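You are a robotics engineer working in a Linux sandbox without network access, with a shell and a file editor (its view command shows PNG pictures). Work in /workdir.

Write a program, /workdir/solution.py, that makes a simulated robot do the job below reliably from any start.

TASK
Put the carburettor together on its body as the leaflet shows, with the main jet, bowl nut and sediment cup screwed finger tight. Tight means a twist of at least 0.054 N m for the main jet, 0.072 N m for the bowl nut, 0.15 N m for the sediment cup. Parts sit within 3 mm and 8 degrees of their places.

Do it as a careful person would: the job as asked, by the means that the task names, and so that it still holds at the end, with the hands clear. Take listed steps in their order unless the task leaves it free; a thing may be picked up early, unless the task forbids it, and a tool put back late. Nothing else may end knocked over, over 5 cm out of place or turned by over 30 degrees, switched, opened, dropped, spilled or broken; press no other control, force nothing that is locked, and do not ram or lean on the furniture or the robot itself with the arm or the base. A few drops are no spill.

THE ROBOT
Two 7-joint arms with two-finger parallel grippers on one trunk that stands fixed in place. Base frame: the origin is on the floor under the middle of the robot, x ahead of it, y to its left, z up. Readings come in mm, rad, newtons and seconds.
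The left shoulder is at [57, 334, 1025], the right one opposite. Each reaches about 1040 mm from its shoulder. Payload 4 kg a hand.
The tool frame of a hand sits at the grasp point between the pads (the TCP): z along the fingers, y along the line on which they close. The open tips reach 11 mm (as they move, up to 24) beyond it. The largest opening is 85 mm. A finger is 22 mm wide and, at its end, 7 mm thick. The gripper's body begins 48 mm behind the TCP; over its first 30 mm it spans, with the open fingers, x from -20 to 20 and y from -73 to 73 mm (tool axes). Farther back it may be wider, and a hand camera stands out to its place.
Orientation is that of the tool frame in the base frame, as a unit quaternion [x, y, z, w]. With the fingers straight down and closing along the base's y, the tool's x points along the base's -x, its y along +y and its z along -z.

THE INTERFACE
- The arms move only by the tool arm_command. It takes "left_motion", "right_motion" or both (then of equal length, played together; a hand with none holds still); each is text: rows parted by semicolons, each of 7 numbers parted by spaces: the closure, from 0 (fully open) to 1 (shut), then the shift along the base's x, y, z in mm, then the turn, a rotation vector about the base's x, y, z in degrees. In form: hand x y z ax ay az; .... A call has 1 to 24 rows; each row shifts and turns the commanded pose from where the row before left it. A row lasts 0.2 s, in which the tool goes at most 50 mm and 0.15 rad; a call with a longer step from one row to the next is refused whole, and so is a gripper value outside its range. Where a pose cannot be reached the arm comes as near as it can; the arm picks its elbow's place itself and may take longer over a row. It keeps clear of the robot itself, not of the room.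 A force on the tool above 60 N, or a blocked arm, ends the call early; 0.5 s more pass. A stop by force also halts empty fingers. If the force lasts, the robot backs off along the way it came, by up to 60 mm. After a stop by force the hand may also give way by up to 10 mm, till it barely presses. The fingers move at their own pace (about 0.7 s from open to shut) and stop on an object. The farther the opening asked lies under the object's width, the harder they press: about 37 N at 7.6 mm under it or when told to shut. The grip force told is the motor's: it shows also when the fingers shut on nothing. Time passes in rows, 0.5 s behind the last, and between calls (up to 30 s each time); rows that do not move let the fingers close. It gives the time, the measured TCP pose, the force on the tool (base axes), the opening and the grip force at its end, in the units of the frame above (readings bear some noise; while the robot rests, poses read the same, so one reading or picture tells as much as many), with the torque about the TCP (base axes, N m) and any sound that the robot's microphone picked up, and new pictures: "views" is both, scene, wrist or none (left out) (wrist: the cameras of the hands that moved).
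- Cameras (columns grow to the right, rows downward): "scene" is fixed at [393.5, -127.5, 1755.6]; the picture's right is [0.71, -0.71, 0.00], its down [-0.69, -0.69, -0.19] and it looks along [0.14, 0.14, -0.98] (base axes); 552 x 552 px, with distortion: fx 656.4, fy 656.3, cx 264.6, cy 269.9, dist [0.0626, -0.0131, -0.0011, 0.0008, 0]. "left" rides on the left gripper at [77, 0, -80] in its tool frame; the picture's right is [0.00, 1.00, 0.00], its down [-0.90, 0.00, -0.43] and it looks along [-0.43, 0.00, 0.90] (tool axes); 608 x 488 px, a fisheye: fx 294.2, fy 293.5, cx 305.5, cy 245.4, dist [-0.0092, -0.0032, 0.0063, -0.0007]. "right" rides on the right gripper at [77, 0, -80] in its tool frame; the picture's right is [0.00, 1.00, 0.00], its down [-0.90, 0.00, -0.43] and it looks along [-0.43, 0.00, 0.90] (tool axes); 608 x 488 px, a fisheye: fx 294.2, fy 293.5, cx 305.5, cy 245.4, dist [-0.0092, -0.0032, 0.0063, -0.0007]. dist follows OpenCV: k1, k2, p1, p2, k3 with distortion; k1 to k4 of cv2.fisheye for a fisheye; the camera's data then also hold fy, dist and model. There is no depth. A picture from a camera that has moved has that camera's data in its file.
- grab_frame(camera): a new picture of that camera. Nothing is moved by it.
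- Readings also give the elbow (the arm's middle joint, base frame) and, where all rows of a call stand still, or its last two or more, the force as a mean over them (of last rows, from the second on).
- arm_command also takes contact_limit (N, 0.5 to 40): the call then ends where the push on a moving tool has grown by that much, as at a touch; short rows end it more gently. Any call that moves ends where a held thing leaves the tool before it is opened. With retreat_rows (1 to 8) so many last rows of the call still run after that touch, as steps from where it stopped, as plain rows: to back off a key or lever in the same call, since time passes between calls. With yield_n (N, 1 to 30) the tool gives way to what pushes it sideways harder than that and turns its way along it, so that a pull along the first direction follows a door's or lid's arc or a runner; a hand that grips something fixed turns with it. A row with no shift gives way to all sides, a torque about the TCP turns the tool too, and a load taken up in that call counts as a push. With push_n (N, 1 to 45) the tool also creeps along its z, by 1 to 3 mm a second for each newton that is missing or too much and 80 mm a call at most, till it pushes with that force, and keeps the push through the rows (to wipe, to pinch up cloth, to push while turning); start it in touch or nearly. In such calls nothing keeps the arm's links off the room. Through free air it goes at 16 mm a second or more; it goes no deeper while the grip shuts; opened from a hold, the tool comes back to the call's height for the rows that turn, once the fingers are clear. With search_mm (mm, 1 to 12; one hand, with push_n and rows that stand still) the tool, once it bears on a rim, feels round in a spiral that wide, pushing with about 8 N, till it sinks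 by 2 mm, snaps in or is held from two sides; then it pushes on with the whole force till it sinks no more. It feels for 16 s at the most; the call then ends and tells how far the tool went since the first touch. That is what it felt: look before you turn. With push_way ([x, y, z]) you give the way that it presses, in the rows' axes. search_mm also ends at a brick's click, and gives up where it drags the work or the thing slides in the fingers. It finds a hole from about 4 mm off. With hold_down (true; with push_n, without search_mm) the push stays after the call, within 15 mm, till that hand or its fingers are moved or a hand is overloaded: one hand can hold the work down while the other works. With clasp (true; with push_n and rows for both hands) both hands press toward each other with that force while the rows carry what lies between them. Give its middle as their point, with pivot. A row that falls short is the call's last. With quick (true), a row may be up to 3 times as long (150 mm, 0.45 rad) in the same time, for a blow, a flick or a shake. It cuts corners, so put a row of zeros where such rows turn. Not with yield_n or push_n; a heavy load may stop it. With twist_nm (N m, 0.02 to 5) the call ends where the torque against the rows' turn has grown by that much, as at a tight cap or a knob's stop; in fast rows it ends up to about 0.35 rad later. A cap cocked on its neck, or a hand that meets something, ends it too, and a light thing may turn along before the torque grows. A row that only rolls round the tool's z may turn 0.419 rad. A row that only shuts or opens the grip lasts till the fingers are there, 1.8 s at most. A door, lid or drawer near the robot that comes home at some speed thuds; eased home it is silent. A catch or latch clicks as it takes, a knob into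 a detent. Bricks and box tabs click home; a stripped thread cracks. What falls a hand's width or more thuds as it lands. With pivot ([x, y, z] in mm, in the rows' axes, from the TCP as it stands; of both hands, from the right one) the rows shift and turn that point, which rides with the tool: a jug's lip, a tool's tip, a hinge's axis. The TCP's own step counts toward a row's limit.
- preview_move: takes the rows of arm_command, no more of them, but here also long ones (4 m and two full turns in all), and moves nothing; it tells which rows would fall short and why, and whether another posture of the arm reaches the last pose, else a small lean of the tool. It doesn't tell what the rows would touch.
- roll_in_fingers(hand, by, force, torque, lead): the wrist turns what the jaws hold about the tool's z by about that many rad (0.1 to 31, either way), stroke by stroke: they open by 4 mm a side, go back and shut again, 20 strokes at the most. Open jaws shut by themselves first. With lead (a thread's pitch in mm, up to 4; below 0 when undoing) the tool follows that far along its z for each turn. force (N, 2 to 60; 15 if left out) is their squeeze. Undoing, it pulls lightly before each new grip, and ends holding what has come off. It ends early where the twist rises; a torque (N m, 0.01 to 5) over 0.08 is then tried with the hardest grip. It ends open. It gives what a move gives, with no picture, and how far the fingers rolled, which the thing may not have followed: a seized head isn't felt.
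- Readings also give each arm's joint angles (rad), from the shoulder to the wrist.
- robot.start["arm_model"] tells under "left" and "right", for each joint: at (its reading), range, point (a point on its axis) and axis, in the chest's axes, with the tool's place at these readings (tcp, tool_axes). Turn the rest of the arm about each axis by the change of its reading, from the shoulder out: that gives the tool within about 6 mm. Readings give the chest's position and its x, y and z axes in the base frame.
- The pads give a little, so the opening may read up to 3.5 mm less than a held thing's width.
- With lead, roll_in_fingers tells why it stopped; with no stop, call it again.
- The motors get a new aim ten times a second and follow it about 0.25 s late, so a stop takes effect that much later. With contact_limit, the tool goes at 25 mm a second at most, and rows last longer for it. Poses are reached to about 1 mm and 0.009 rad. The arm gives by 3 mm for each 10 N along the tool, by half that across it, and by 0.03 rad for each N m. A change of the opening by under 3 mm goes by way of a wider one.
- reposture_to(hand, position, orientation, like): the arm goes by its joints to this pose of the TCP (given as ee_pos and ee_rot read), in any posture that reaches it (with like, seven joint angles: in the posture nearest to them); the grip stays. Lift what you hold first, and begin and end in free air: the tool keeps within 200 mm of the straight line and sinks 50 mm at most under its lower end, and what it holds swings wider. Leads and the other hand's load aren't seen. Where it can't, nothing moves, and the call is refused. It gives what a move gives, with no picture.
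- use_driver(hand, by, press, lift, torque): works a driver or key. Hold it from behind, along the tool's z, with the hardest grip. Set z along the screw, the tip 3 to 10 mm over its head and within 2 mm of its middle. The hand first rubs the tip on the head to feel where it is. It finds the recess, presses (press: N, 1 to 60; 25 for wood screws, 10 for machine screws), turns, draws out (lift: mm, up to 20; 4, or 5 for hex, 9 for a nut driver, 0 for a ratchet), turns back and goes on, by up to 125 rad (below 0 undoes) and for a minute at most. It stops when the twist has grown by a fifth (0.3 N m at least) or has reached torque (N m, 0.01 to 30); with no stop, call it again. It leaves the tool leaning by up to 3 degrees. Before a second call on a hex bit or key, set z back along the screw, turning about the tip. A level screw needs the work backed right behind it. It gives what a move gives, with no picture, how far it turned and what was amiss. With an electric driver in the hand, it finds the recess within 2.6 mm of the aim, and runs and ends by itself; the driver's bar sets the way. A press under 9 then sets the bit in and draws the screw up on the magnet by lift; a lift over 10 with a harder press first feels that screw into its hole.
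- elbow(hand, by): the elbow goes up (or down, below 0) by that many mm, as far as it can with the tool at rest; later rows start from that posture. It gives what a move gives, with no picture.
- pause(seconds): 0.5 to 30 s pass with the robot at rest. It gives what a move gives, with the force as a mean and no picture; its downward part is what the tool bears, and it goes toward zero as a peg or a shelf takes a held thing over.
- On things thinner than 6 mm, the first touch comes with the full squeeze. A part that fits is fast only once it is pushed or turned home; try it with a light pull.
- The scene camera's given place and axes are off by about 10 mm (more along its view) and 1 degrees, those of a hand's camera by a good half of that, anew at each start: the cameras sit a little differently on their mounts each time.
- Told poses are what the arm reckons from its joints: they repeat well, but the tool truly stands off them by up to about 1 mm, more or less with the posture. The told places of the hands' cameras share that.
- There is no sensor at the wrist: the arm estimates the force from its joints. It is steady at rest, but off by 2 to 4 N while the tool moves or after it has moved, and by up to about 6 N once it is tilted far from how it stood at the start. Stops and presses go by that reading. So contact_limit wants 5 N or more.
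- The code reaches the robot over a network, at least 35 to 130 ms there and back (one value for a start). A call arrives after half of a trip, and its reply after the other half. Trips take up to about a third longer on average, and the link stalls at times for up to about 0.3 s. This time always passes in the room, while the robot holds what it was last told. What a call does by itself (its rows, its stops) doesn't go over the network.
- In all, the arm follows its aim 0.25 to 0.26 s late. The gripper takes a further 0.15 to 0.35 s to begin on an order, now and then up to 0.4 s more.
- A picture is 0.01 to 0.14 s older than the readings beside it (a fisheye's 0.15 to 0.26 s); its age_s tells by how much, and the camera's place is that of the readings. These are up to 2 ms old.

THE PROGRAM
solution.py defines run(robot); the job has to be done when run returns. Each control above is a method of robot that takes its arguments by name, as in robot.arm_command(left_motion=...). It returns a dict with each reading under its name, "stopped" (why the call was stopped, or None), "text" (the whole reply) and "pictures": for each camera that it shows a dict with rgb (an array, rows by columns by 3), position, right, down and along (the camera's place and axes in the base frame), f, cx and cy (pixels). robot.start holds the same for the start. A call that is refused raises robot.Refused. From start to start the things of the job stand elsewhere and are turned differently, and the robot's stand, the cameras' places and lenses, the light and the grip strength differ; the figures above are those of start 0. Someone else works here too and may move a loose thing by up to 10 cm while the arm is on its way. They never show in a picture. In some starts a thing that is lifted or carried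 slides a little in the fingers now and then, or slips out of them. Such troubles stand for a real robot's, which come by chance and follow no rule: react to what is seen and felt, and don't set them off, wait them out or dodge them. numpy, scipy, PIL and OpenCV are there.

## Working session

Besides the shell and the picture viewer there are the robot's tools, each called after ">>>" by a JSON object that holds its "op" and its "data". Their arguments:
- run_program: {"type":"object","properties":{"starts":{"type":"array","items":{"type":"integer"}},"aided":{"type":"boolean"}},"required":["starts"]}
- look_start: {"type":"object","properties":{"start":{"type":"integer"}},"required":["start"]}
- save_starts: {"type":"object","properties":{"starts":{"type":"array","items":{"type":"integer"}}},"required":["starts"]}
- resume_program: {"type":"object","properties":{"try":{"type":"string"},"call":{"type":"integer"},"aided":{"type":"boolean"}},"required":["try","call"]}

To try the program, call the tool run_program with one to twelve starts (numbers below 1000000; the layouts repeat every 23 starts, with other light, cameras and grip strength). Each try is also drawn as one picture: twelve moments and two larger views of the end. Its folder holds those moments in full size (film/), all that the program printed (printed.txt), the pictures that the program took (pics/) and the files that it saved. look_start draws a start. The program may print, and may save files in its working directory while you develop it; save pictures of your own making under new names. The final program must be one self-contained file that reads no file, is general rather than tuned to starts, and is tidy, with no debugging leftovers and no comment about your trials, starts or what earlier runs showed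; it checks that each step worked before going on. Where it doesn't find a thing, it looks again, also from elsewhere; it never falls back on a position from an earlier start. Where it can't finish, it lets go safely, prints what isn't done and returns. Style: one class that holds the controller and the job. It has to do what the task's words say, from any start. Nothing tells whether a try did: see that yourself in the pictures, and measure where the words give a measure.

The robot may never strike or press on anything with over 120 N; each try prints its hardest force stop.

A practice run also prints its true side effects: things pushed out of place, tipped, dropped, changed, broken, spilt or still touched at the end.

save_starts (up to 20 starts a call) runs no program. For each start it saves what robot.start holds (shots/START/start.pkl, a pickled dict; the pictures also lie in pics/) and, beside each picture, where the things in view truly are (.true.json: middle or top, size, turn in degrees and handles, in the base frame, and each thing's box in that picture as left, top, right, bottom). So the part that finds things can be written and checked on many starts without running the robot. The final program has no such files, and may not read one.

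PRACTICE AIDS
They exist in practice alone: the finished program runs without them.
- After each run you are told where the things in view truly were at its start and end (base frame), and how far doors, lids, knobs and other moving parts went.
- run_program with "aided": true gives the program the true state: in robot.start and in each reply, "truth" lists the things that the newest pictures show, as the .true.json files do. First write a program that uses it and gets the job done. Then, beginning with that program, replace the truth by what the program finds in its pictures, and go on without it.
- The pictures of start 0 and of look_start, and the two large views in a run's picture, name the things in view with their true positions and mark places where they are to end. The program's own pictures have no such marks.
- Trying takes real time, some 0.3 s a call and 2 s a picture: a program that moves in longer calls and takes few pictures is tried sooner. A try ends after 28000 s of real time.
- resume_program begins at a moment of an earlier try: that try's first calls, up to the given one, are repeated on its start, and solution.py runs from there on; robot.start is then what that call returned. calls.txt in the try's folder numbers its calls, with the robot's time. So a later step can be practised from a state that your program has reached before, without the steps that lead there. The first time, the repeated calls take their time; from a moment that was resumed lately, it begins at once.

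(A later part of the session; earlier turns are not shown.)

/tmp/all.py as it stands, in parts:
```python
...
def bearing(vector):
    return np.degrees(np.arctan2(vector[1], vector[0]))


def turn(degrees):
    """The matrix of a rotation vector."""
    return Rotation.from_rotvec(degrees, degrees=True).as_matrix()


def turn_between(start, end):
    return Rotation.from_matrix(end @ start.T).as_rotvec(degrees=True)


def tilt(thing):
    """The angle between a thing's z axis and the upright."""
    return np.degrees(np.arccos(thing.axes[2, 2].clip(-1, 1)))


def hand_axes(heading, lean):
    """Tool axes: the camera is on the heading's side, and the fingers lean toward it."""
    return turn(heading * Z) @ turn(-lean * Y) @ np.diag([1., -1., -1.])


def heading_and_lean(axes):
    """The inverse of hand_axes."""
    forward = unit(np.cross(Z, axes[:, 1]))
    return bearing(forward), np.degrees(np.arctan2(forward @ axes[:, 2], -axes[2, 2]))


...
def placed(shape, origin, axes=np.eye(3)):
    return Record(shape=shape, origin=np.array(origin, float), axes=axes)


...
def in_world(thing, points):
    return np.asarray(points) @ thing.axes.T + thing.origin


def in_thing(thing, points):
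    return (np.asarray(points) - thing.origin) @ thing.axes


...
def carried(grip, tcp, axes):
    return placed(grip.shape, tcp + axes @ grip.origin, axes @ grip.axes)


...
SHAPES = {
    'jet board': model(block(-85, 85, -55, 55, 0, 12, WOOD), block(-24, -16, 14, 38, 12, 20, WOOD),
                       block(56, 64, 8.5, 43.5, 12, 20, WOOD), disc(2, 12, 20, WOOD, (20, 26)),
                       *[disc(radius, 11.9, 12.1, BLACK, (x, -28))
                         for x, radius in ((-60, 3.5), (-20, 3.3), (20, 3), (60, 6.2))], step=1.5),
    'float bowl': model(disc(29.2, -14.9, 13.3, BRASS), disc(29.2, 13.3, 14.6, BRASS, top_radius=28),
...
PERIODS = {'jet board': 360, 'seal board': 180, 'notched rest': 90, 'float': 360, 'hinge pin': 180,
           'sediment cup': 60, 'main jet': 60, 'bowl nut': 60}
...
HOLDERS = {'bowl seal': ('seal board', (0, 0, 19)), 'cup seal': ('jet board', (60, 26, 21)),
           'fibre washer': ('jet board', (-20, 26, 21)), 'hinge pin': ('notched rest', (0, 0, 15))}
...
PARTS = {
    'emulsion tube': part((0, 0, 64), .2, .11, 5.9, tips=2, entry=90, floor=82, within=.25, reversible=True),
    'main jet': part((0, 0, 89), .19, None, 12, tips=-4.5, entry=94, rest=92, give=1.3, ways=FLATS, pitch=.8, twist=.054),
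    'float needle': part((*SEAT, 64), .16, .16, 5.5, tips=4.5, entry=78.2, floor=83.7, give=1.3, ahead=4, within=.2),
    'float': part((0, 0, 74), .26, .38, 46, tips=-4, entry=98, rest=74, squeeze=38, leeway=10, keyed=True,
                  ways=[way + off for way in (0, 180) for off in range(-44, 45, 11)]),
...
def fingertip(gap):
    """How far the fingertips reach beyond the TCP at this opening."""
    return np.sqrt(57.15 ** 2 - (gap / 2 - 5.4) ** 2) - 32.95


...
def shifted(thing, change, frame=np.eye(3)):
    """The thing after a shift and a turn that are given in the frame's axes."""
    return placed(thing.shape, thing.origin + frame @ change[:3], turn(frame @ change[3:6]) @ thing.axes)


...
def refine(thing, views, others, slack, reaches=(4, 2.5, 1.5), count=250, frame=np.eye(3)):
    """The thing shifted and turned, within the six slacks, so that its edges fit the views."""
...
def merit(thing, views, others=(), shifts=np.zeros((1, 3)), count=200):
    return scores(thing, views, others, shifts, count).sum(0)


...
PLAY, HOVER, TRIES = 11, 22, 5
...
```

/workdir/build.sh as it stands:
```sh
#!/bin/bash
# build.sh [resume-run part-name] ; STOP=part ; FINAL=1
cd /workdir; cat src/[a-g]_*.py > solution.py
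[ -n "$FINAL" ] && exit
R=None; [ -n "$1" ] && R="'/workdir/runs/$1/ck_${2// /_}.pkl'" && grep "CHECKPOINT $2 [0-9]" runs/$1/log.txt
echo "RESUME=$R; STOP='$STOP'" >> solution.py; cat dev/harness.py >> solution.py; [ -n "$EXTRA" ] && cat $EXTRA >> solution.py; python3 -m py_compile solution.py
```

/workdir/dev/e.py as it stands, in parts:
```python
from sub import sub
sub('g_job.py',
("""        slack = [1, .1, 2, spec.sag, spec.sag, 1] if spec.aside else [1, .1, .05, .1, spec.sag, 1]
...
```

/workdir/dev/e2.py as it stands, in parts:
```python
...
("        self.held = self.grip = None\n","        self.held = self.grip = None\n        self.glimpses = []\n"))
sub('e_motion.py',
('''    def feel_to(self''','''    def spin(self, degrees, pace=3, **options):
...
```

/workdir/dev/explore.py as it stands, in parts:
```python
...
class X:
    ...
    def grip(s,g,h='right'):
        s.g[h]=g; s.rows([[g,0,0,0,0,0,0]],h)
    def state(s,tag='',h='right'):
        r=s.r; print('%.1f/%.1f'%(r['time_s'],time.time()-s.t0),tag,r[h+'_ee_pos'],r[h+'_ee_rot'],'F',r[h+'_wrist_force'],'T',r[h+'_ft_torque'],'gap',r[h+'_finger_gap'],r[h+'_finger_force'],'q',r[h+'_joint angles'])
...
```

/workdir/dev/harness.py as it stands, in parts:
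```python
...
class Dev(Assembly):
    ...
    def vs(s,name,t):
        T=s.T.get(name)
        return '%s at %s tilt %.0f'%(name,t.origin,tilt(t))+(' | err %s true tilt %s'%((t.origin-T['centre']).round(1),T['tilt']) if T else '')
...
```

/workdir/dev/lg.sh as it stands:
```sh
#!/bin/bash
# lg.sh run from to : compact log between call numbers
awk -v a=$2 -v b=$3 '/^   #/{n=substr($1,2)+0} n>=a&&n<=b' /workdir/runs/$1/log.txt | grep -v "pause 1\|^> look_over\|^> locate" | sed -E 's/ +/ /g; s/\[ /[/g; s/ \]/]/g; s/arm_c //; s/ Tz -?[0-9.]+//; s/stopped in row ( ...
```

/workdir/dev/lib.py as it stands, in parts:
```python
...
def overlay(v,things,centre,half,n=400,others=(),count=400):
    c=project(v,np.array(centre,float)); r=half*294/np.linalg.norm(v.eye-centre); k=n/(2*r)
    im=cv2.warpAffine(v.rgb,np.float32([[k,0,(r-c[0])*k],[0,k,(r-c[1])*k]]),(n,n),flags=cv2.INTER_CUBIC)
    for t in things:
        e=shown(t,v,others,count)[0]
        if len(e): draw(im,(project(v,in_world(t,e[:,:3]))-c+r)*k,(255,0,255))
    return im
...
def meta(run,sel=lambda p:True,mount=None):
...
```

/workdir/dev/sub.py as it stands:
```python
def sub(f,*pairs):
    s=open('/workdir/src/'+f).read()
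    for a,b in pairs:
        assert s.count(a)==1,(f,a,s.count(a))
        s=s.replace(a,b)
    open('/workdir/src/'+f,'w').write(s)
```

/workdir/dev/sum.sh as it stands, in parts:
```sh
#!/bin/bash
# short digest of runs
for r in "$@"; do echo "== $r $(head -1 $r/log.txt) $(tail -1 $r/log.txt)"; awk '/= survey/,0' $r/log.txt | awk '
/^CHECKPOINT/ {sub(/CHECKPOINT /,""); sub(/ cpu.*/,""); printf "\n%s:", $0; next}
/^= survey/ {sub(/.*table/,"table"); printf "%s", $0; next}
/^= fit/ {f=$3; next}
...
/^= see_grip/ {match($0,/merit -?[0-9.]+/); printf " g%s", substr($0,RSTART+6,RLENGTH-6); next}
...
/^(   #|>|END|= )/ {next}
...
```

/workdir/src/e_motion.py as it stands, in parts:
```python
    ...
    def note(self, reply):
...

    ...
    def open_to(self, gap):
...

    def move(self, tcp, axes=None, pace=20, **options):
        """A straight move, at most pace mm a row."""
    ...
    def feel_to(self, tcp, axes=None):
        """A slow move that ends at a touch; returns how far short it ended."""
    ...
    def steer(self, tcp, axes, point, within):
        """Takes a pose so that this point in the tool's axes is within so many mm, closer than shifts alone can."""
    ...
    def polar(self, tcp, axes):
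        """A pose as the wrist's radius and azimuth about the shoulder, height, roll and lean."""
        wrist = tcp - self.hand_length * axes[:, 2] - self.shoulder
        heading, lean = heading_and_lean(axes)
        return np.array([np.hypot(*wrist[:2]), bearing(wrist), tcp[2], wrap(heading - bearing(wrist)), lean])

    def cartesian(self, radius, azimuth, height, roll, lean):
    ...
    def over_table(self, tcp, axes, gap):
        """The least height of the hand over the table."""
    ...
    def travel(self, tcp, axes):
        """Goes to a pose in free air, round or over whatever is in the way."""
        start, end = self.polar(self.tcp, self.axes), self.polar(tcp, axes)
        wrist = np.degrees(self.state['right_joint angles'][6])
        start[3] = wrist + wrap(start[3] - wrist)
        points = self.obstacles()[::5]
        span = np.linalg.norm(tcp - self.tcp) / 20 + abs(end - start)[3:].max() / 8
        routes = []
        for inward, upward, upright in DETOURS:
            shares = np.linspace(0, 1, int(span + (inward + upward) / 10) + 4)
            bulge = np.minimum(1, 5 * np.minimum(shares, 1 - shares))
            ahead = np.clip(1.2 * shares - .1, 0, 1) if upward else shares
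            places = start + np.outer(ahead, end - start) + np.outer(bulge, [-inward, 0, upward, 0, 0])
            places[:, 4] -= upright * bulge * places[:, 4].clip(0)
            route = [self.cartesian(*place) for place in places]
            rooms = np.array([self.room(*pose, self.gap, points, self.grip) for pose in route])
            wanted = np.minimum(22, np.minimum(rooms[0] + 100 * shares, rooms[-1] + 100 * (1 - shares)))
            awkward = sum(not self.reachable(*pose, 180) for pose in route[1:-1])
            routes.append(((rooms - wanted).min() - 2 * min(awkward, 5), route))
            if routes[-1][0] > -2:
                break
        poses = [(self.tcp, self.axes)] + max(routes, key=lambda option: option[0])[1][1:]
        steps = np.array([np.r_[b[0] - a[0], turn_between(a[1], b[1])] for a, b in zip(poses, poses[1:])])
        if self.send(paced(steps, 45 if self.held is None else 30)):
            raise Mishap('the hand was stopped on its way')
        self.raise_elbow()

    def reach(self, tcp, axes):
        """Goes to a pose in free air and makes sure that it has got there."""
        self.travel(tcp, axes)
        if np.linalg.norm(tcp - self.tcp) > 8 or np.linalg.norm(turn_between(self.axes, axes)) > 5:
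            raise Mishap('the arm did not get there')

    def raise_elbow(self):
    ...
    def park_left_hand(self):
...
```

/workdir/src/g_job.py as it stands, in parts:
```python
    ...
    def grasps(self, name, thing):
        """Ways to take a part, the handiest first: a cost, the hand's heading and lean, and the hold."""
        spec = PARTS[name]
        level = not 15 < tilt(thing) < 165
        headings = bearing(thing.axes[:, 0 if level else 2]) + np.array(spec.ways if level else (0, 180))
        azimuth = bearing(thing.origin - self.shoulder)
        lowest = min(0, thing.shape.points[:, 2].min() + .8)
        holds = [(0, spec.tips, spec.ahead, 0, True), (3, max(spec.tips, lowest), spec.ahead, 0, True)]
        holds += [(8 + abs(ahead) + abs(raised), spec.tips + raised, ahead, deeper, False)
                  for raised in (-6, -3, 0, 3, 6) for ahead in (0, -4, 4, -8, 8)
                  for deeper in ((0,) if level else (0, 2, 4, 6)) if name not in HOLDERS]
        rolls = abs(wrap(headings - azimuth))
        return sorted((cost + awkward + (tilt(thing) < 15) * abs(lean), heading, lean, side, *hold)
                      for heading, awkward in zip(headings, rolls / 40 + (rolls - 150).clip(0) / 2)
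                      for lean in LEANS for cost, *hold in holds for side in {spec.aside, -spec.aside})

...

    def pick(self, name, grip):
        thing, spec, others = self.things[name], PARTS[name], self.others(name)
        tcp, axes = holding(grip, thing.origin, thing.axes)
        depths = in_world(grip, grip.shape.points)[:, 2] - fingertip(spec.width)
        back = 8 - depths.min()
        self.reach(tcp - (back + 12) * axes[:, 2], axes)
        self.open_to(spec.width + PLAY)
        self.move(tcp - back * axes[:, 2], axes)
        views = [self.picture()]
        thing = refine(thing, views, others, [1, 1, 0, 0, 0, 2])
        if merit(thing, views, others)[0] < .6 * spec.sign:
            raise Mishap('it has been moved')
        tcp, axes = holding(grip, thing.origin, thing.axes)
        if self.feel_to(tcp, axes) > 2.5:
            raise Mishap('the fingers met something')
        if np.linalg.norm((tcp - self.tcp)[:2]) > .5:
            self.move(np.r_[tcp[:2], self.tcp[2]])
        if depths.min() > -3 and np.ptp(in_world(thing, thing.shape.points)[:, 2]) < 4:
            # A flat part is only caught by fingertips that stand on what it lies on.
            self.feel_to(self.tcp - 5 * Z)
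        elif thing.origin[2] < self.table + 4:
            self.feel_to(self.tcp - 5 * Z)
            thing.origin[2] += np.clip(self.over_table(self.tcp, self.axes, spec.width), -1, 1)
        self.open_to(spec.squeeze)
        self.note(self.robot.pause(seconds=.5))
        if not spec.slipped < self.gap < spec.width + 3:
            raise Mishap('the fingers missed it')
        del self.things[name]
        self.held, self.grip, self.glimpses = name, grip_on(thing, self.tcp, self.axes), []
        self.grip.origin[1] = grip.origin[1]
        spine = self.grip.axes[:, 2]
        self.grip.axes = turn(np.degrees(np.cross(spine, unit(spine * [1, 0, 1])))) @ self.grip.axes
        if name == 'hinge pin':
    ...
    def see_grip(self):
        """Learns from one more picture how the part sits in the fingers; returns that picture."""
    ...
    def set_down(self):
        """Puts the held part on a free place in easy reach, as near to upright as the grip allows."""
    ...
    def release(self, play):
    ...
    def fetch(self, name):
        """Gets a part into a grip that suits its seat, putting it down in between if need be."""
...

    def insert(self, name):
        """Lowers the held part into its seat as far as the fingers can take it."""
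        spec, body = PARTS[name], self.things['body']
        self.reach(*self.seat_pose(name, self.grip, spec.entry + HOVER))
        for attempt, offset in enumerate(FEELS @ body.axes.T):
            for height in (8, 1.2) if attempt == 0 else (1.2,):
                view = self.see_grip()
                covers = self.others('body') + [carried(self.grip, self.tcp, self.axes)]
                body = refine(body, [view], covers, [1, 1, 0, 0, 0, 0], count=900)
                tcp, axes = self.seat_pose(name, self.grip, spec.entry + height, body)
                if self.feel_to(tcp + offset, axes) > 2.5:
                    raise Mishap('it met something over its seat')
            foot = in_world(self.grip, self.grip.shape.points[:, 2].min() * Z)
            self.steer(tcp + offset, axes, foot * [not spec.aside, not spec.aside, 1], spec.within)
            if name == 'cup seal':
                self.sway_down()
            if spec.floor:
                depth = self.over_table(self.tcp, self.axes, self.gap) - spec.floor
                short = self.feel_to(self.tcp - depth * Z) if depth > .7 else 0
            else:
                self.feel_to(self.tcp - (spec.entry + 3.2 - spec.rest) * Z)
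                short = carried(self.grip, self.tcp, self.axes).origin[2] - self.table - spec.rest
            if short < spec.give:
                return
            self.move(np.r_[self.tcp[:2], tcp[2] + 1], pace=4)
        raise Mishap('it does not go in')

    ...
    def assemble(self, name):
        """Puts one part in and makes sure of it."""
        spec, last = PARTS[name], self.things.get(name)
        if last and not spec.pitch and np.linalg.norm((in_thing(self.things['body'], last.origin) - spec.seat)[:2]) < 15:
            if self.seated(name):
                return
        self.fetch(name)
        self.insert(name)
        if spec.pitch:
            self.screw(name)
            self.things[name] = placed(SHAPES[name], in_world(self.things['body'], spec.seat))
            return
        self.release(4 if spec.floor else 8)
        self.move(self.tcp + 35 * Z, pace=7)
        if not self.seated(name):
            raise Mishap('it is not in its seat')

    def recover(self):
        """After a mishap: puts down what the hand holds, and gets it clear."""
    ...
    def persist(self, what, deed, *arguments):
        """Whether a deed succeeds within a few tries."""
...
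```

```bash
cd /workdir && dev/lg.sh 034_start17 412 470 | grep -v "^ #[0-9]* [0-9]* elbow" | head -70
```

```text
 #412 787 8 [503. 99. 804.8] [46.3 -0.] F [-0.3 -0.3 1.2] g 66.4 0.0 
 #413 788 1 [502.9 99.2 805.] [46.2 -0.] F [-0.8 0. 1.6] g 27.5 0.0 
 #414 790 1 [503.9 99.1 794.8] [46.7 -0.2] F [-2.6 -0.1 2.] g 27.5 0.0 
 #417 793 7 cl [502.7 99. 782.] [46.7 -0.2] F [-2. 0.2 -0.2] g 27.5 0.1 
 #418 795 1 [502.6 98.9 782.] [46.7 0.3] F [-1.5 -0.5 0.7] g 16.0 21.0 
 #420 798 4 [502.3 98.7 787.2] [46.7 0.3] F [-1.6 -0.4 1.5] g 16.0 20.4 
 #421 799 3 [502.1 99.5 806.3] [46.8 0.3] F [-2.4 0.1 0.6] g 16.0 20.9 
= see_grip [0.1 0.05 21.42] [0.4 -0.] merit 0.46 fibre washer at [502.17 99.51 784.88] tilt 0 | err [-0.8 -0.5 -1.1] true tilt 2
> insert fibre washer
 #424 803 12 [679.3 -35.9 886.9] [44.8 0.2] F [-1.7 0.2 2.5] g 14.7 20.8 
= SLID [-1.66 0.07 21.42] [1.3 -0.] fibre washer at [678.08 -37.02 865.47] tilt 1 | err [-0.9 -1. -2.5] true tilt 2
fibre washer: it has slid in the fingers
> recover
 #427 806 4 [679.3 -35.8 912.] [44.8 0.2] F [-0.8 2.1 0.8] g 14.7 20.8 
> set_down
 #428 811 22 [639.6 -126.6 786.2] [-100.2 0.2] F [-2.1 0. 2.4] g 14.7 21.7 
 #429 815 17 cl [641.5 -127.2 763.9] [-100.6 0.1] F [-0.6 0. 2.6] g 14.7 20.4 STOP14 the force on the tool change
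 #430 816 1 [641.1 -126.3 764.] [-100.6 0.1] F [-1. 0.1 1.7] g 26.0 0.1 
 #431 817 5 [640.8 -126.7 793.8] [-100.7 0.1] F [-1.6 0.5 0.] g 26.0 0.2 
 #432 819 1 [640.8 -126.6 793.7] [-100.6 -0.] F [-1.9 1.1 0.] g 60.1 0.0 
 #433 822 11 [651. -133.3 811.1] [-40.5 -9.9] F [-0.1 0.3 0.7] g 60.1 0.0 
 #436 827 16 [641.6 -126. 812.9] [64.3 0.3] F [-0.8 1.1 0.8] g 60.1 0.0 
= fit 0.65 fibre washer at [640.75 -126.3 740.01] tilt 0 | err [-0.2 -0.3 -1.] true tilt 0
= choose_grasp fibre washer cost 3 direct True (array([0. , 0. , 24.14]), array([20., 0.]))
> pick fibre washer
 #439 831 10 [640.8 -125.8 784.3] [20.3 -0.4] F [-1. -1.5 1.3] g 60.1 0.1 
 #440 833 1 [640.9 -126.1 784.8] [20.3 -0.4] F [-2.1 -0.3 1.1] g 26.9 0.0 
 #441 834 1 [640.9 -126.5 773.2] [20.3 0.1] F [-1. -0.2 2.3] g 26.9 0.1 
 #444 836 5 cl [640.6 -126.6 763.6] [19.8 0.1] F [-1.3 1.4 1.2] g 26.9 0.0 
 #445 838 3 cl [640.7 -126.6 763.3] [19.8 0.1] F [-1.5 1.1 2.3] g 27.3 0.0 STOP3 the force on the tool change
 #446 843 1 [641.2 -126.4 765.3] [19.8 0.2] F [-0.7 0.3 5.7] g 0.0 11.3 
fibre washer: the fingers missed it
> recover
 #448 846 1 [641.1 -126.8 765.5] [19.8 0.3] F [0. 0.3 6.] g 1.7 0.2 
 #449 847 5 [639.8 -126.5 772.4] [19.8 0.2] F [-2.1 1.4 0.6] g 4.0 0.1 STOP3 the held thing left the tool
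 #450 848 1 [639.7 -126.6 772.2] [19.8 0.2] F [-2. 1.5 1.1] g 60.1 0.1 
 #451 851 10 [640.6 -126.7 809.6] [64. -0.2] F [-1.6 1.3 0.4] g 60.1 0.1 
 #454 856 16 [650.8 -134.8 808.] [-40.9 -10.] F [-0.5 -0.9 1.4] g 60.1 0.2 
= fit 0.63 fibre washer at [640.34 -126.17 740.] tilt 0 | err [-0.7 -0.2 -1.] true tilt 0
= choose_grasp fibre washer cost 5 direct True (array([0. , 0. , 24.14]), array([-60., 0.]))
> pick fibre washer
 #457 860 6 [640.2 -126.1 784.7] [-59.8 0.] F [-2.1 0.1 1.1] g 60.1 0.1 
 #458 861 1 [640.4 -126. 784.8] [-59.8 0.] F [-2.7 0.2 0.4] g 26.9 0.1 
 #459 862 1 [640.6 -126.1 773.1] [-59.9 0.] F [-1.5 1.8 1.4] g 26.9 0.1 
 #462 865 5 cl [640.6 -126.2 764.1] [-59.9 0.] F [-1.4 0.2 1.1] g 26.9 0.2 
 #463 866 3 cl [640.9 -125.8 763.3] [-59.6 0.1] F [-1.8 -0.1 2.2] g 26.9 0.0 STOP3 the force on the tool change
 #464 872 1 [641.5 -125.7 765.5] [-59.6 0.1] F [-1. -0.6 3.7] g 0.0 10.7 
fibre washer: the fingers missed it
> recover
 #466 874 1 [641.3 -125.7 765.7] [-59.6 0.1] F [-1.8 0.3 4.4] g 2.7 0.1 
 #467 876 5 [640.4 -125.9 774.4] [-59.6 0.1] F [-0.7 0.6 0.9] g 4.0 0.1 STOP4 the held thing left the tool
 #468 877 1 [640.6 -125.8 774.7] [-59.6 0.1] F [-0.7 0.4 0.9] g 60.1 0.0 
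 #469 879 8 [649.8 -134.3 808.3] [-40.5 -10.1] F [-1.3 -0.6 1.2] g 60.1 0.1 
```

```bash
cd /workdir && dev/lg.sh 034_start5 345 430 | grep -v "^ #[0-9]* [0-9]* elbow" | head -90
```

```text
 #346 671 4 [757.9 -303.3 786.3] [19.3 0.5] F [0.2 1.3 -0.8] g 5.0 37.0 
 #347 672 3 [758.6 -303.2 804.9] [19.3 0.5] F [0.6 0.4 -0.9] g 5.0 36.5 
= see_grip [-0.11 -27.02 20.34] [1.8 1.5] merit 0.56 bowl seal at [749.5 -277.67 784.37] tilt 2 | err [-0.5 0.3 -0.6] true tilt 1
> insert bowl seal
 #350 676 13 [690.8 -48.8 868.4] [44.6 1.7] F [1. 1.1 0.6] g 5.0 36.7 
bowl seal: the arm did not get there
> recover
 #351 678 4 [691.3 -49.2 893.9] [44.6 1.7] F [-0.2 1.3 0.3] g 5.0 36.4 
> set_down
 #352 682 17 [516.2 -122.8 787.] [-65.5 1.7] F [1. 0. 0.2] g 5.0 36.9 
 #353 686 17 cl [517.1 -121.3 764.3] [-65.4 1.7] F [-0.1 -1. 0.5] g 5.0 36.2 STOP15 the force on the tool change
 #354 687 1 [517.1 -121.2 764.4] [-65.4 1.7] F [1. -0.3 0.1] g 15.8 0.0 
 #355 688 5 [516.6 -120.4 794.7] [-65.4 1.7] F [2.2 -1.9 -0.1] g 15.8 0.0 
 #356 690 1 [516.6 -120.5 794.5] [-65.4 1.7] F [1.8 -2. -1.] g 60.4 0.0 
 #357 692 8 [542.2 -110.7 813.4] [-20.7 0.1] F [1.5 1.6 -0.3] g 60.4 0.1 
 #360 697 14 [542.1 -110.4 813.6] [69.6 -0.1] F [0.8 0.6 -0.1] g 60.4 0.1 
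= fit 0.70 bowl seal at [542.28 -110.7 740.99] tilt 0 | err [0.3 -0.7 -0.] true tilt 0
= choose_grasp bowl seal cost 3 direct True (array([-0. , -26.95, 23.91]), array([20., 0.]))
> pick bowl seal
 #363 701 9 [551. -135.9 786.1] [20.5 -0.1] F [1.1 0.2 0.4] g 60.4 0.1 
 #364 702 1 [550.9 -135.9 786.1] [20.5 -0.1] F [0.8 0.3 0.6] g 15.5 0.0 
 #365 703 1 [552.4 -136.3 774.1] [21. -0.3] F [-1.3 0.9 2.] g 15.5 0.0 
 #368 706 5 cl [552. -136. 764.8] [20.6 0.1] F [0. -0.9 -1.6] g 15.5 0.0 
 #369 707 3 cl [551.8 -136. 764.3] [20.6 0.] F [-1.2 -0.7 -0.4] g 15.5 0.1 STOP3 the force on the tool change
 #370 709 1 [552.3 -135.8 766.6] [20.6 0.1] F [0.1 0.4 1.3] g 2.0 0.1 STOP1 the held thing left the tool
bowl seal: the fingers missed it
> recover
 #372 711 1 [552.2 -135.8 766.7] [20.6 0.1] F [-1.2 0.8 0.8] g 5.6 0.1 
 #373 713 5 [552.1 -135.9 796.2] [20.6 0.2] F [-0.5 0.1 -0.7] g 5.6 0.1 
 #374 714 1 [552.2 -135.8 795.9] [20.6 0.2] F [-0.4 0.5 -0.7] g 60.4 0.0 
 #375 717 8 [541.9 -110.8 810.8] [-20.5 -0.1] F [0.3 1.2 -0.6] g 60.4 0.2 
 #378 721 14 [542. -110.7 810.8] [69.3 -0.2] F [0.2 -0.7 -0.5] g 60.4 0.0 
= fit 0.72 bowl seal at [532.65 -107.14 740.98] tilt 0 | err [-0.3 -0.1 -0.] true tilt 0
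= choose_grasp bowl seal cost 3 direct True (array([0. , -26.95, 23.91]), array([30., 0.]))
> pick bowl seal
 #381 725 7 [546. -131.2 786.] [29.8 -0.2] F [1.6 1.8 0.] g 60.4 0.0 
 #382 727 1 [546. -131.3 786.] [29.8 -0.2] F [0.7 1.5 0.5] g 15.2 0.0 
 #383 727 1 [545.9 -130. 774.3] [29.8 0.3] F [0.2 0.1 -0.3] g 15.2 0.1 
 #386 730 5 cl [546.1 -130.5 765.] [29.3 -0.1] F [0.5 0.6 2.] g 15.2 0.0 
 #387 732 3 cl [546.3 -130.6 764.3] [29.3 -0.1] F [2.5 -0.7 0.3] g 15.2 0.1 STOP3 the force on the tool change
 #388 733 1 [546.4 -130.6 764.3] [29.3 -0.1] F [1.7 0.3 1.9] g 5.0 37.1 
 #390 735 4 [546.2 -130.7 770.5] [29.3 -0.1] F [0.6 -0.4 -0.1] g 5.0 37.5 
 #391 736 3 [546.1 -130.9 789.4] [29.3 0.] F [0.5 0.4 0.5] g 5.0 36.8 
= see_grip [-0.25 -26.91 21.39] [-0.9 1.9] merit 0.59 bowl seal at [532.47 -107.56 767.53] tilt 2 | err [0.5 -0.6 -0.5] true tilt 2
> insert bowl seal
 #394 740 10 [690.5 -46.8 869.7] [44.9 -0.1] F [-0.1 0.8 -0.6] g 5.0 37.2 
bowl seal: the arm did not get there
> recover
 #395 742 4 [690.5 -46.7 895.4] [44.9 -0.] F [0.7 2.1 0.4] g 5.0 37.0 
> set_down
 #396 746 18 [559.9 -82.5 787.7] [-63.5 -0.1] F [-0.1 -0.1 0.5] g 5.0 37.0 
 #397 750 17 cl [559.8 -81.1 764.1] [-63.4 0.1] F [-0.1 1.6 0.7] g 5.0 36.8 STOP16 the force on the tool change
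 #398 751 1 [559.8 -81.1 764.2] [-63.4 0.1] F [-0.6 1.1 -1.1] g 15.8 0.0 
 #399 753 5 [559.6 -80.6 794.] [-63.4 0.1] F [-1. 0.5 -0.2] g 15.8 0.1 
 #400 754 1 [559.7 -80.5 794.3] [-63.4 0.2] F [-0.6 1.6 0.1] g 60.1 0.2 
 #401 756 8 [584. -68.8 811.9] [-18.6 -0.1] F [-0.1 -1.5 0.9] g 60.1 0.2 
 #404 761 14 [583.6 -68.9 812.2] [71.8 -0.2] F [0.4 0.6 -0.6] g 60.1 0.1 
= fit -0.69 seal board at [524.06 51.12 739.96] tilt 0 | err [-214.9 322.1 -9.] true tilt 0
= fit -0.66 seal board at [525.34 8.83 739.96] tilt 0 | err [-213.7 279.8 -9.] true tilt 0
= fit -0.09 seal board at [630.86 -125.37 739.96] tilt 0 | err [-108.1 145.6 -9.] true tilt 0
= fit 0.72 bowl seal at [583.98 -68.57 740.97] tilt 0 | err [-0. -0.6 -0.] true tilt 0
= choose_grasp bowl seal cost 4 direct True (array([-0. , -26.95, 23.91]), array([0., 0.]))
> pick bowl seal
 #407 770 12 [583.4 -95.7 785.2] [-0.3 -0.1] F [1.3 -0.6 -0.4] g 60.1 0.1 
 #408 771 1 [583.3 -96.2 786.] [-0.3 -0.1] F [1. 0.2 -1.3] g 15.5 0.1 
 #409 772 1 [584.3 -95.5 773.7] [0. 0.] F [1.1 -0.7 0.2] g 15.5 0.0 
 #412 774 5 cl [583.8 -95.6 764.9] [-0.5 0.1] F [-0.5 -0.1 -0.1] g 15.5 0.1 
 #413 776 3 cl [583.9 -95.7 764.2] [-0.5 0.1] F [0.1 1.6 -0.1] g 15.5 0.0 STOP3 the force on the tool change
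 #414 777 1 [583.9 -95.6 764.3] [-0.5 0.1] F [-0.2 1. -0.9] g 5.0 36.6 
 #416 780 4 [583.8 -95.8 769.6] [-0.5 0.1] F [-2.1 -0.2 -0.5] g 5.0 36.8 
 #417 781 3 [583.7 -95.8 789.5] [-0.5 0.1] F [0.4 -0.1 -0.2] g 5.0 36.9 
= see_grip [-0.04 -26.95 22.52] [0.4 1.7] merit 0.62 bowl seal at [583.92 -68.95 766.48] tilt 2 | err [-0.1 0. -0.5] true tilt 1
> insert bowl seal
 #420 785 12 [691. -48. 871.5] [45.2 0.3] F [0. 0.3 0.2] g 5.0 36.3 
bowl seal: the arm did not get there
> recover
 #421 787 4 [690.8 -48. 896.6] [45.2 0.3] F [0.8 -1.7 0.] g 5.0 36.8 
> set_down
 #422 792 18 [569.4 -76.4 787.8] [-63.5 0.7] F [-0.2 0.5 -0.4] g 5.0 36.5 
While making room: the arm did not get there
 #423 793 4 [569.3 -76.4 813.4] [-63.3 0.7] F [0. 1.6 0.1] g 5.0 37.1 
> set_down
 #424 796 13 [334.8 72.5 789.3] [-34.7 0.2] F [0.5 0.2 -0.2] g 5.0 36.9 
While making room: the arm did not get there
 #425 798 4 [334.8 72.6 813.8] [-34.7 0.2] F [-0.1 0.5 -1.9] g 5.0 36.6 
> set_down
 #426 799 4 [363.2 101.1 788.7] [-35.2 0.4] F [0.2 -1.1 0.4] g 5.0 36.9 
While making room: the arm did not get there
 #427 801 4 [362.9 101.3 814.1] [-35.2 0.4] F [0.6 0.7 0.6] g 5.0 37.0 
> set_down
```

```bash
cd /workdir && for k in 17 14 12 3 11 5; do echo "-- $k"; grep "^SEAT bowl seal\|see_grip.*bowl seal" runs/034_start$k/log.txt | tail -4 | sed -E 's/ +/ /g; s/array//g' | cut -c1-170; done; dev/sum.sh runs/034_start{12,3,11} | grep -v "^table" | cut -c1-250
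```

```text
-- 17
= see_grip [ 0.14 -26.96 19.23] [0.4 1.2] merit 0.54 bowl seal at [678.73 -35.88 833.35] tilt 0 | err [0.7 0.1 0.4] true tilt 1
SEAT bowl seal 0.36 stuck 0.38 (([-0.5 , 0.55, 6.55]), 1) | true (([ 1.96, -0.26, 4.64]), 7)
SEAT bowl seal 0.40 stuck 0.40 (([-0.55, 0.67, 6.97]), 3) | true (([ 1.96, -0.26, 4.64]), 7)
SEAT bowl seal 0.52 stuck 0.48 (([-1.08, 0.15, 7.02]), 3) | true (([ 1.96, -0.26, 4.64]), 7)
-- 14
= see_grip [ 0.56 27.05 20.79] [ 2.5 -0.5] merit 0.47 bowl seal at [679.16 -35.22 834.11] tilt 0 | err [ 0.2 -0.2 1.1] true tilt 0
SEAT bowl seal 0.34 stuck 0.36 (([0.03, 0.05, 6.19]), 2) | true (([ 2.45, -0.63, 3.94]), 7)
SEAT bowl seal 0.33 stuck 0.36 (([-0.26, 0.17, 5.84]), 3) | true (([ 2.45, -0.63, 3.94]), 7)
SEAT bowl seal 0.49 stuck 0.48 (([-1.37, -0.19, 8.77]), 8) | true (([ 2.45, -0.63, 3.94]), 7)
-- 12
= see_grip [ 0.12 -26.94 19.72] [0.1 0.7] merit 0.62 bowl seal at [ 678.15 -105.82 834.26] tilt 0 | err [0.1 0.2 1.3] true tilt 0
SEAT bowl seal 0.32 stuck 0.34 (([0.06, 0.23, 5.05]), 2) | true (([3.62, 0.92, 3.54]), 7)
SEAT bowl seal 0.35 stuck 0.35 (([-0.1 , 0.36, 4.98]), 2) | true (([3.62, 0.92, 3.54]), 7)
SEAT bowl seal 0.49 stuck 0.46 (([ 0.12, -0.3 , 11.74]), 1) | true (([3.62, 0.92, 3.54]), 7)
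-- 3
= see_grip [ 0.31 27.07 19.28] [ 1.7 -0.8] merit 0.55 bowl seal at [ 732.65 -253.04 786.57] tilt 2 | err [0.6 1. 1.6] true tilt 2
= see_grip [ 0.64 27.14 19.04] [ 0.4 -0.8] merit 0.48 bowl seal at [683.47 -37.99 849.75] tilt 1 | err [0.5 1. 1.8] true tilt 2
= see_grip [ 0.73 27.17 19. ] [-0. -1.] merit 0.43 bowl seal at [680.18 -34.57 834.55] tilt 1 | err [1.2 1.4 1.5] true tilt 1
SEAT bowl seal 0.56 stuck 0.57 (([0.18, 0.21, 2.92]), 5) | true (([-0.15, -0.71, -0.86]), 0)
-- 11
= see_grip [ 0.48 27.02 19.42] [-0.4 -0.3] merit 0.55 bowl seal at [ 379.46 -690.89 785.79] tilt 1 | err [ 0.5 -0.9 1.8] true tilt 1
= see_grip [ 0.5 27.05 19.36] [-0.5 -0.2] merit 0.45 bowl seal at [ 404.74 -456.71 848.39] tilt 1 | err [ 0.7 -0.7 1.4] true tilt 1
= see_grip [ 0.5 27.08 19.34] [-0.6 -0.2] merit 0.41 bowl seal at [ 405.74 -456.15 833.9 ] tilt 1 | err [ 0.7 -0.1 0.9] true tilt 1
SEAT bowl seal 0.57 stuck 0.59 (([0.28, 0.15, 1.99]), 3) | true (([-0.4 , -0.12, 0.04]), 0)
-- 5
= see_grip [ 0.26 26.95 21.16] [-1.7 -0.8] merit 0.52 bowl seal at [435.94 179.32 767.82] tilt 2 | err [-0.1 0.3 -0.2] true tilt 3
= see_grip [ 0.24 26.94 21.75] [-3. -0.3] merit 0.37 bowl seal at [682.23 -39.38 848.15] tilt 4 | err [ 0.2 0.6 -0.8] true tilt 3
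= see_grip [ 0.22 26.94 21.71] [-2.8 -0.5] merit 0.41 bowl seal at [679.85 -35.71 834.48] tilt 3 | err [ 0.8 0.3 -0.5] true tilt 2
SEAT bowl seal 0.55 stuck 0.56 (([-0.6 , 0.21, 3.56]), 5) | true (([-1.12, -0.08, 3.04]), 5)
== runs/034_start12 BEGIN 03:22:11 END cpu 219 real 2302
emulsion tube 56: [0.38 c0] g0.26 g0.21 g0.20 STrue
main jet 89: [0.32 c1] g0.27 g0.20 g0.22 roll:True T:True h0.30
float needle 145: [0.31 c0] g0.40 g0.35 g0.12 S0.21/0.20
float 183: [0.43 c3] g0.52 g0.46 g0.43 short7.7 g0.41 S0.47/0.46
hinge pin 227: [0.31 c4] g0.42 g0.40 g0.42 S0.18/0.20
bowl seal 266: [0.67 c18] g0.61 g0.59 g0.62 S0.32/0.34 S0.35/0.35 !!bowl seal: it is not in its seat!! S0.49/0.46
float bowl 314: [0.50 c60R] g0.47 [0.44 c0] g0.34 g0.31 g0.27 short6.6 g0.28 S0.39/0.40
fibre washer 380: [0.55 c1] g0.48 g0.48 g0.40 S0.54/0.53
bowl nut 416: [0.39 c0] g0.31 g0.48 g0.38 roll:True T:True h-0.30
fuel strainer 480: [0.40 c8] g0.31 g0.25 g0.26 S0.36/0.36
cup seal 515: [0.62 c0] g0.56 g0.52 g0.43 S0.47/0.43
sediment cup 555: [0.37 c0] g0.31 g0.24 g0.21 roll:True T:True h0.00 !!The carburettor is together.!!
== runs/034_start3 BEGIN 03:22:57 END cpu 220 real 2205
emulsion tube 55: [0.37 c0] g0.26 g0.21 g0.21 STrue
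main jet 94: [0.32 c1] g0.17 g0.20 g0.21 roll:True T:True h0.40
float needle 139: [0.32 c0] g0.31 g0.33 g0.16 S0.20/0.17
float 177: [0.43 c4] g0.47 g0.47 g0.47 S0.52/0.52
hinge pin 214: [0.27 c1] g0.31 !!hinge pin: it has slid in the fingers!! [0.31 c5] g0.51 g0.32 g0.33 S0.21/0.21
bowl seal 278: [0.65 c17] g0.55 g0.48 g0.43 S0.56/0.57
float bowl 315: [0.45 c55R] g0.41 [0.42 c0] g0.33 g0.31 g0.29 S0.42/0.43
fibre washer 375: [0.55 c1] g0.48 g0.39 g0.36 S0.52/0.53
bowl nut 420: [0.44 c0] g0.45 g0.43 g0.33 roll:True T:True h0.00
fuel strainer 479: [0.38 c1] g0.32 g0.29 g0.27 S0.38/0.39
cup seal 528: [0.60 c0] g0.57 g0.51 g0.48 S0.45/0.44
sediment cup 575: [0.46 c50R] g0.30 [0.37 c0] g0.26 g0.19 g0.19 roll:True T:True h-0.10 !!The carburettor is together.!!
== runs/034_start11 BEGIN 03:22:55 END cpu 257 real 2415
emulsion tube 60: [0.27 c134R] [0.27 c132R] g0.14 [0.33 c62R] [0.33 c131R] g0.07 [0.37 c0] g0.16 g0.15 g0.15 STrue
main jet 155: [0.32 c1] g0.23 g0.19 g0.18 roll:True T:True h0.20
float needle 201: [0.29 c1] g0.33 g0.24 g0.17 S0.27/0.18
float 236: o [0.49 c60R] g0.51 [0.57 c3] g0.49 g0.51 g0.53 S0.52/0.51
hinge pin 307: [0.26 c15] g0.33 g0.29 g0.32 short0.6 S0.25/0.22
bowl seal 345: [0.68 c16] g0.55 g0.45 g0.41 S0.57/0.59
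float bowl 380: [0.49 c0] g0.36 g0.35 g0.32 short0.5 S0.42/0.42
fibre washer 416: [0.56 c1] g0.47 g0.42 g0.38 short0.6 S0.53/0.53
bowl nut 452: [0.42 c0] g0.50 g0.41 g0.31 short0.1 roll:True T:True h0.00
fuel strainer 515: [0.41 c1] g0.35 g0.31 g0.30 short0.2 S0.39/0.38
cup seal 552: [0.63 c0] g0.60 g0.52 g0.49 S0.47/0.46
sediment cup 594: [0.41 c0] g0.24 g0.22 g0.20 short0.4 roll:True T:True h0.20 !!The carburettor is together.!!
```

```bash
cd /workdir/dev && cat > t1.py <<'E'
from lib import *
ims=[]
for run in ['034_start17','034_start14','034_start12','034_start5','033_start15','034_start3','034_start11','033_start1','033_start8','032_start9']:
    V=meta(run,lambda p:p['part']=='bowl seal' and 'seated' in p['stack'])
    for views in ([V[:2],V[-2:]] if len(V)>3 else [V[:2]]):
        th=views[-1].things; body=th['body']; others=[t for k,t in th.items() if k!='bowl seal']
        seat=placed(SHAPES['bowl seal'],in_world(body,[0,0,61]),body.axes)
        T=views[-1].p['truth']['bowl seal']
        f0=refine(seat,views,others,[.5,.5,.3,1,1,2])
        fits=[refine(shifted(seat,np.r_[turn(w*Z)@[2,0,3.5],turn(w*Z)@[0,7,0]],body.axes),views,others,[1,1,1,2,2,0]) for w in range(0,360,45)]
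        ms=[merit(f,views,others)[0] for f in fits]; b=fits[np.argmax(ms)]
        print(run,'seat raw %.2f fit %.2f'%(merit(seat,views,others)[0],merit(f0,views,others)[0]),in_thing(body,f0.origin),'%.0f'%tilt(f0),'| best %.2f'%max(ms),in_thing(body,b.origin),'%.0f'%tilt(b),'| true',in_thing(body,np.array(T['centre'],float)),T['tilt'],'dist %.0f'%np.linalg.norm(views[0].eye-seat.origin))
        if run in('034_start17','034_start3','034_start5'): ims+=[overlay(v,[],seat.origin,42,300) for v in views]
cv2.imwrite('/workdir/v/a.png',np.vstack([np.hstack(ims[:4]),np.hstack(ims[4:8])])[:,:,::-1])
E
python3 t1.py
```

```text
034_start17 seat raw 0.39 fit 0.37 [-0.68  0.36 61.06] 0 | best 0.54 [ 1.89  0.42 64.45] 7 | true [ 1.96 -0.26 65.64] 7 dist 186
034_start17 seat raw 0.44 fit 0.52 [ 0.79  0.01 60.94] 0 | best 0.54 [ 1.62  0.75 64.76] 6 | true [ 1.96 -0.26 65.64] 7 dist 162
034_start14 seat raw 0.34 fit 0.33 [-0.34 -0.03 61.04] 0 | best 0.54 [ 2.77 -0.75 64.84] 7 | true [ 2.45 -0.63 64.94] 7 dist 194
034_start14 seat raw 0.43 fit 0.49 [ 0.56  0.13 61.  ] 0 | best 0.56 [ 2.52 -0.27 64.72] 6 | true [ 2.45 -0.63 64.94] 7 dist 171
034_start12 seat raw 0.34 fit 0.32 [-0.42  0.25 60.99] 0 | best 0.54 [ 2.72  0.54 64.67] 8 | true [ 3.62  0.92 64.54] 7 dist 186
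034_start12 seat raw 0.50 fit 0.49 [-0.11 -0.33 60.81] 0 | best 0.56 [ 2.23  0.74 64.71] 6 | true [ 3.62  0.92 64.54] 7 dist 164
034_start5 seat raw 0.52 fit 0.55 [-0.56 -0.36 61.13] 0 | best 0.57 [-0.59 -0.35 64.51] 6 | true [-1.12 -0.08 64.04] 5 dist 189
033_start15 seat raw 0.34 fit 0.34 [ 0.2  -0.21 60.99] 0 | best 0.54 [-0.74 -2.   65.06] 7 | true [-0.72 -1.87 65.04] 7 dist 192
034_start3 seat raw 0.56 fit 0.56 [-0.16  0.2  61.19] 0 | best 0.55 [ 0.05  0.47 64.17] 5 | true [-0.15 -0.71 60.14] 0 dist 188
034_start11 seat raw 0.57 fit 0.57 [-0.22  0.15 61.16] 0 | best 0.53 [ 0.09  0.83 65.95] 2 | true [-0.4  -0.12 61.04] 0 dist 183
033_start1 seat raw 0.53 fit 0.53 [-0.24  0.54 61.17] 0 | best 0.54 [-0.17  0.74 64.23] 7 | true [-1.06  0.53 60.84] 0 dist 189
033_start8 seat raw 0.56 fit 0.56 [ 0.37 -0.41 61.2 ] 0 | best 0.56 [ 0.45 -0.84 64.33] 7 | true [-0.62 -0.61 61.54] 0 dist 184
032_start9 seat raw 0.54 fit 0.54 [-0.13  0.1  61.25] 0 | best 0.53 [-0.02  0.51 64.77] 3 | true [-0.34 -0.03 60.74] 0 dist 198
```

View /workdir/v/a.png

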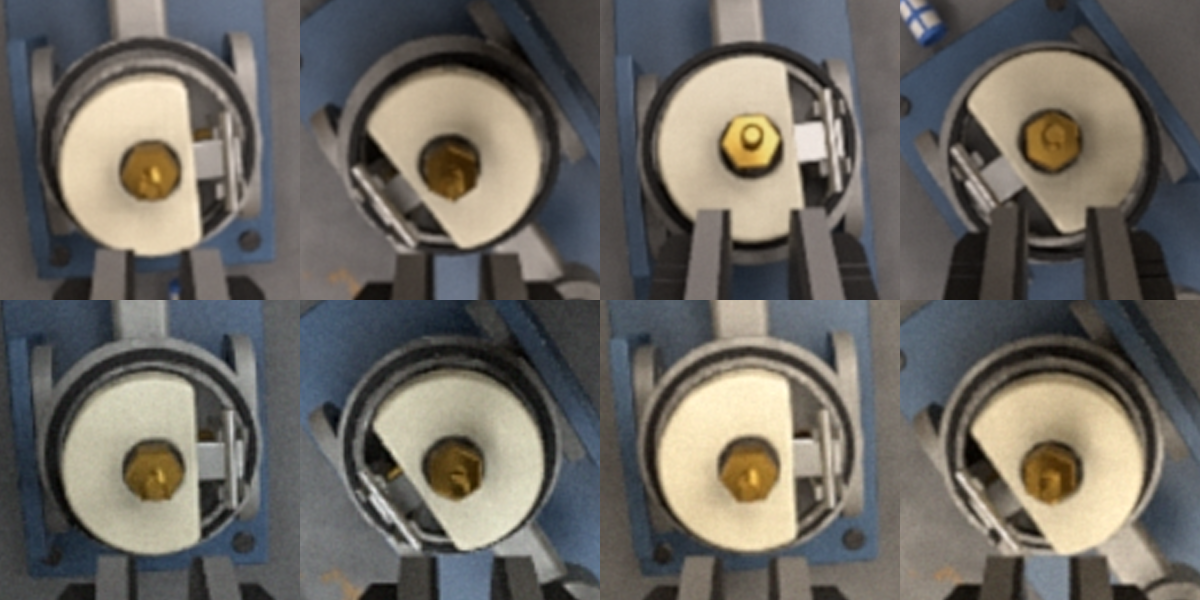

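```bash
cd /workdir/dev && cat > e1.py <<'E'
from sub import sub
sub('e_motion.py',
('''        wrist = tcp - self.hand_length * axes[:, 2] - self.shoulder
        heading, lean = heading_and_lean(axes)
''','''        heading, lean = heading_and_lean(axes)
        wrist = tcp - self.hand_length * hand_axes(heading, lean)[:, 2] - self.shoulder
'''),
('''        """Goes to a pose in free air, round or over whatever is in the way."""''','''        """Goes to a pose in free air, round or over whatever is in the way; returns whether it got there."""'''),
('''        self.raise_elbow()

    def reach''','''        self.raise_elbow()
        return np.linalg.norm(poses[-1][0] - self.tcp) < 8 and np.linalg.norm(turn_between(self.axes, poses[-1][1])) < 5

    def reach'''),
('''        """Goes to a pose in free air and makes sure that it has got there."""
        self.travel(tcp, axes)
        if np.linalg.norm(tcp - self.tcp) > 8 or np.linalg.norm(turn_between(self.axes, axes)) > 5:
''','''        if not self.travel(tcp, axes):
'''))
sub('g_job.py',
("        headings = bearing(thing.axes[:, 0 if level else 2]) + np.array(spec.ways if level else (0, 180))\n",
 "        guide = self.things.get(HOLDERS[name][0], thing) if name in HOLDERS and name not in PERIODS else thing\n        headings = bearing(guide.axes[:, 0] if level else thing.axes[:, 2]) + np.array(spec.ways if level else (0, 180))\n"),
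("(3, max(spec.tips, lowest), spec.ahead, 0, True)]","(3 + 17 * (name in HOLDERS), max(spec.tips, lowest), spec.ahead, 0, True)]"),
('''        if depths.min() > -3 and np.ptp(in_world(thing, thing.shape.points)[:, 2]) < 4:
            # A flat part is only caught by fingertips that stand on what it lies on.
            self.feel_to(self.tcp - 5 * Z)
        elif thing.origin[2] < self.table + 4:
            self.feel_to(self.tcp - 5 * Z)
            thing.origin[2] += np.clip(self.over_table(self.tcp, self.axes, spec.width), -1, 1)
        self.open_to(spec.squeeze)
''','''        if thing.origin[2] < self.table + 4 or name in HOLDERS and depths.min() > -3:
            # A thin part is only caught by fingertips that stand on what it lies on.
            self.feel_to(self.tcp - 5 * Z)
            thing.origin[2] += np.clip(self.tcp[2] - tcp[2] + .7, -1, 1)
            self.pinch(name)
        else:
            self.open_to(spec.squeeze)
'''),
("    def pick(self, name, grip):",'''    def pinch(self, name):
        self.open_to(PARTS[name].squeeze)

    def pick(self, name, grip):'''),
("    def insert(self, name):",'''    def bed_down(self):
        """Centres the bowl seal between the fingers and presses it onto the flange, from two sides."""
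        body = self.things['body']

        def at(height, gap):
            return in_world(body, (height + fingertip(gap)) * Z)

        for way in 0, 90:
            axes = hand_axes(bearing(body.axes[:, 1]) + way, 0)
            self.open_to(74)
            self.reach(at(110, 74), axes)
            self.move(at(72, 74), axes, pace=10)
            self.feel_to(at(60.7, 60), axes)
            self.open_to(59.5)
            self.open_to(64)
            self.move(at(72, 64), axes, pace=6)
            self.open_to(55.5)
            self.steer(at(69, 55.5), axes, fingertip(55.5) * Z, .4)
            print('= tamp %.1f'%(self.feel_to(at(59, 55.5), axes)+59))
            self.move(at(110, 55.5), axes, pace=10)

    def insert(self, name):'''),
('''        self.move(self.tcp + 35 * Z, pace=7)
        if not self.seated''','''        self.move(self.tcp + 35 * Z, pace=7)
        if name == 'bowl seal':
            del self.things[name]
            self.bed_down()
        if not self.seated'''))
E
python3 e1.py; cat > x1.py <<'E'

MAXM=99
def pinch(s,name):
    sp=PARTS[name]; t=s.tech; sq=sp.squeeze if 'g' not in t else max(sp.squeeze,sp.width-3)
    if t[0]=='A': s.open_to(sq)
    elif t[0]=='E':
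        s.move(s.tcp-float(t[1])*Z,pace=2); s.open_to(sq)
    elif t[0]=='P':
        c=1-sq/85
        s.note(s.robot.arm_command(right_motion=';'.join(['%.3f 0 0 0 0 0 0'%x for x in [s.closure]*5+[c]*5]),push_n=5*float(t[1]))); s.closure=c
Dev.pinch=pinch
def xrun(s):
    s.tech='E3'; s.park_left_hand(); s.persist('survey',s.survey)
    for name in ['fibre washer','bowl seal']:
        s.part=name; s.tech='E3'
        s.persist(name,s.fetch,name); s.set_down()
        for t in ['A','Ag','E3','E3g','E6','P2','P2g','P4']:
            if 'g' in t and name=='bowl seal': continue
            s.tech=t; s.failures=[]
            try:
                s.fetch(name); g=s.grip.origin.copy(); gap=s.gap
                s.move(s.tcp+40*X); s.move(s.tcp-40*X); s.see_grip()
                print('RESULT',name,t,'held',gap,s.gap,s.state['right_finger_force'],g,s.grip.origin,s.vs(name,carried(s.grip,s.tcp,s.axes)))
                s.feel_to(s.tcp-35*Z); s.release(PLAY); s.move(s.tcp+30*Z)
            except Mishap as m:
                print('RESULT',name,t,m); s.recover()
Dev.run=xrun
E
cd ..; EXTRA=dev/x1.py ./build.sh
```

```text
(no output)
```

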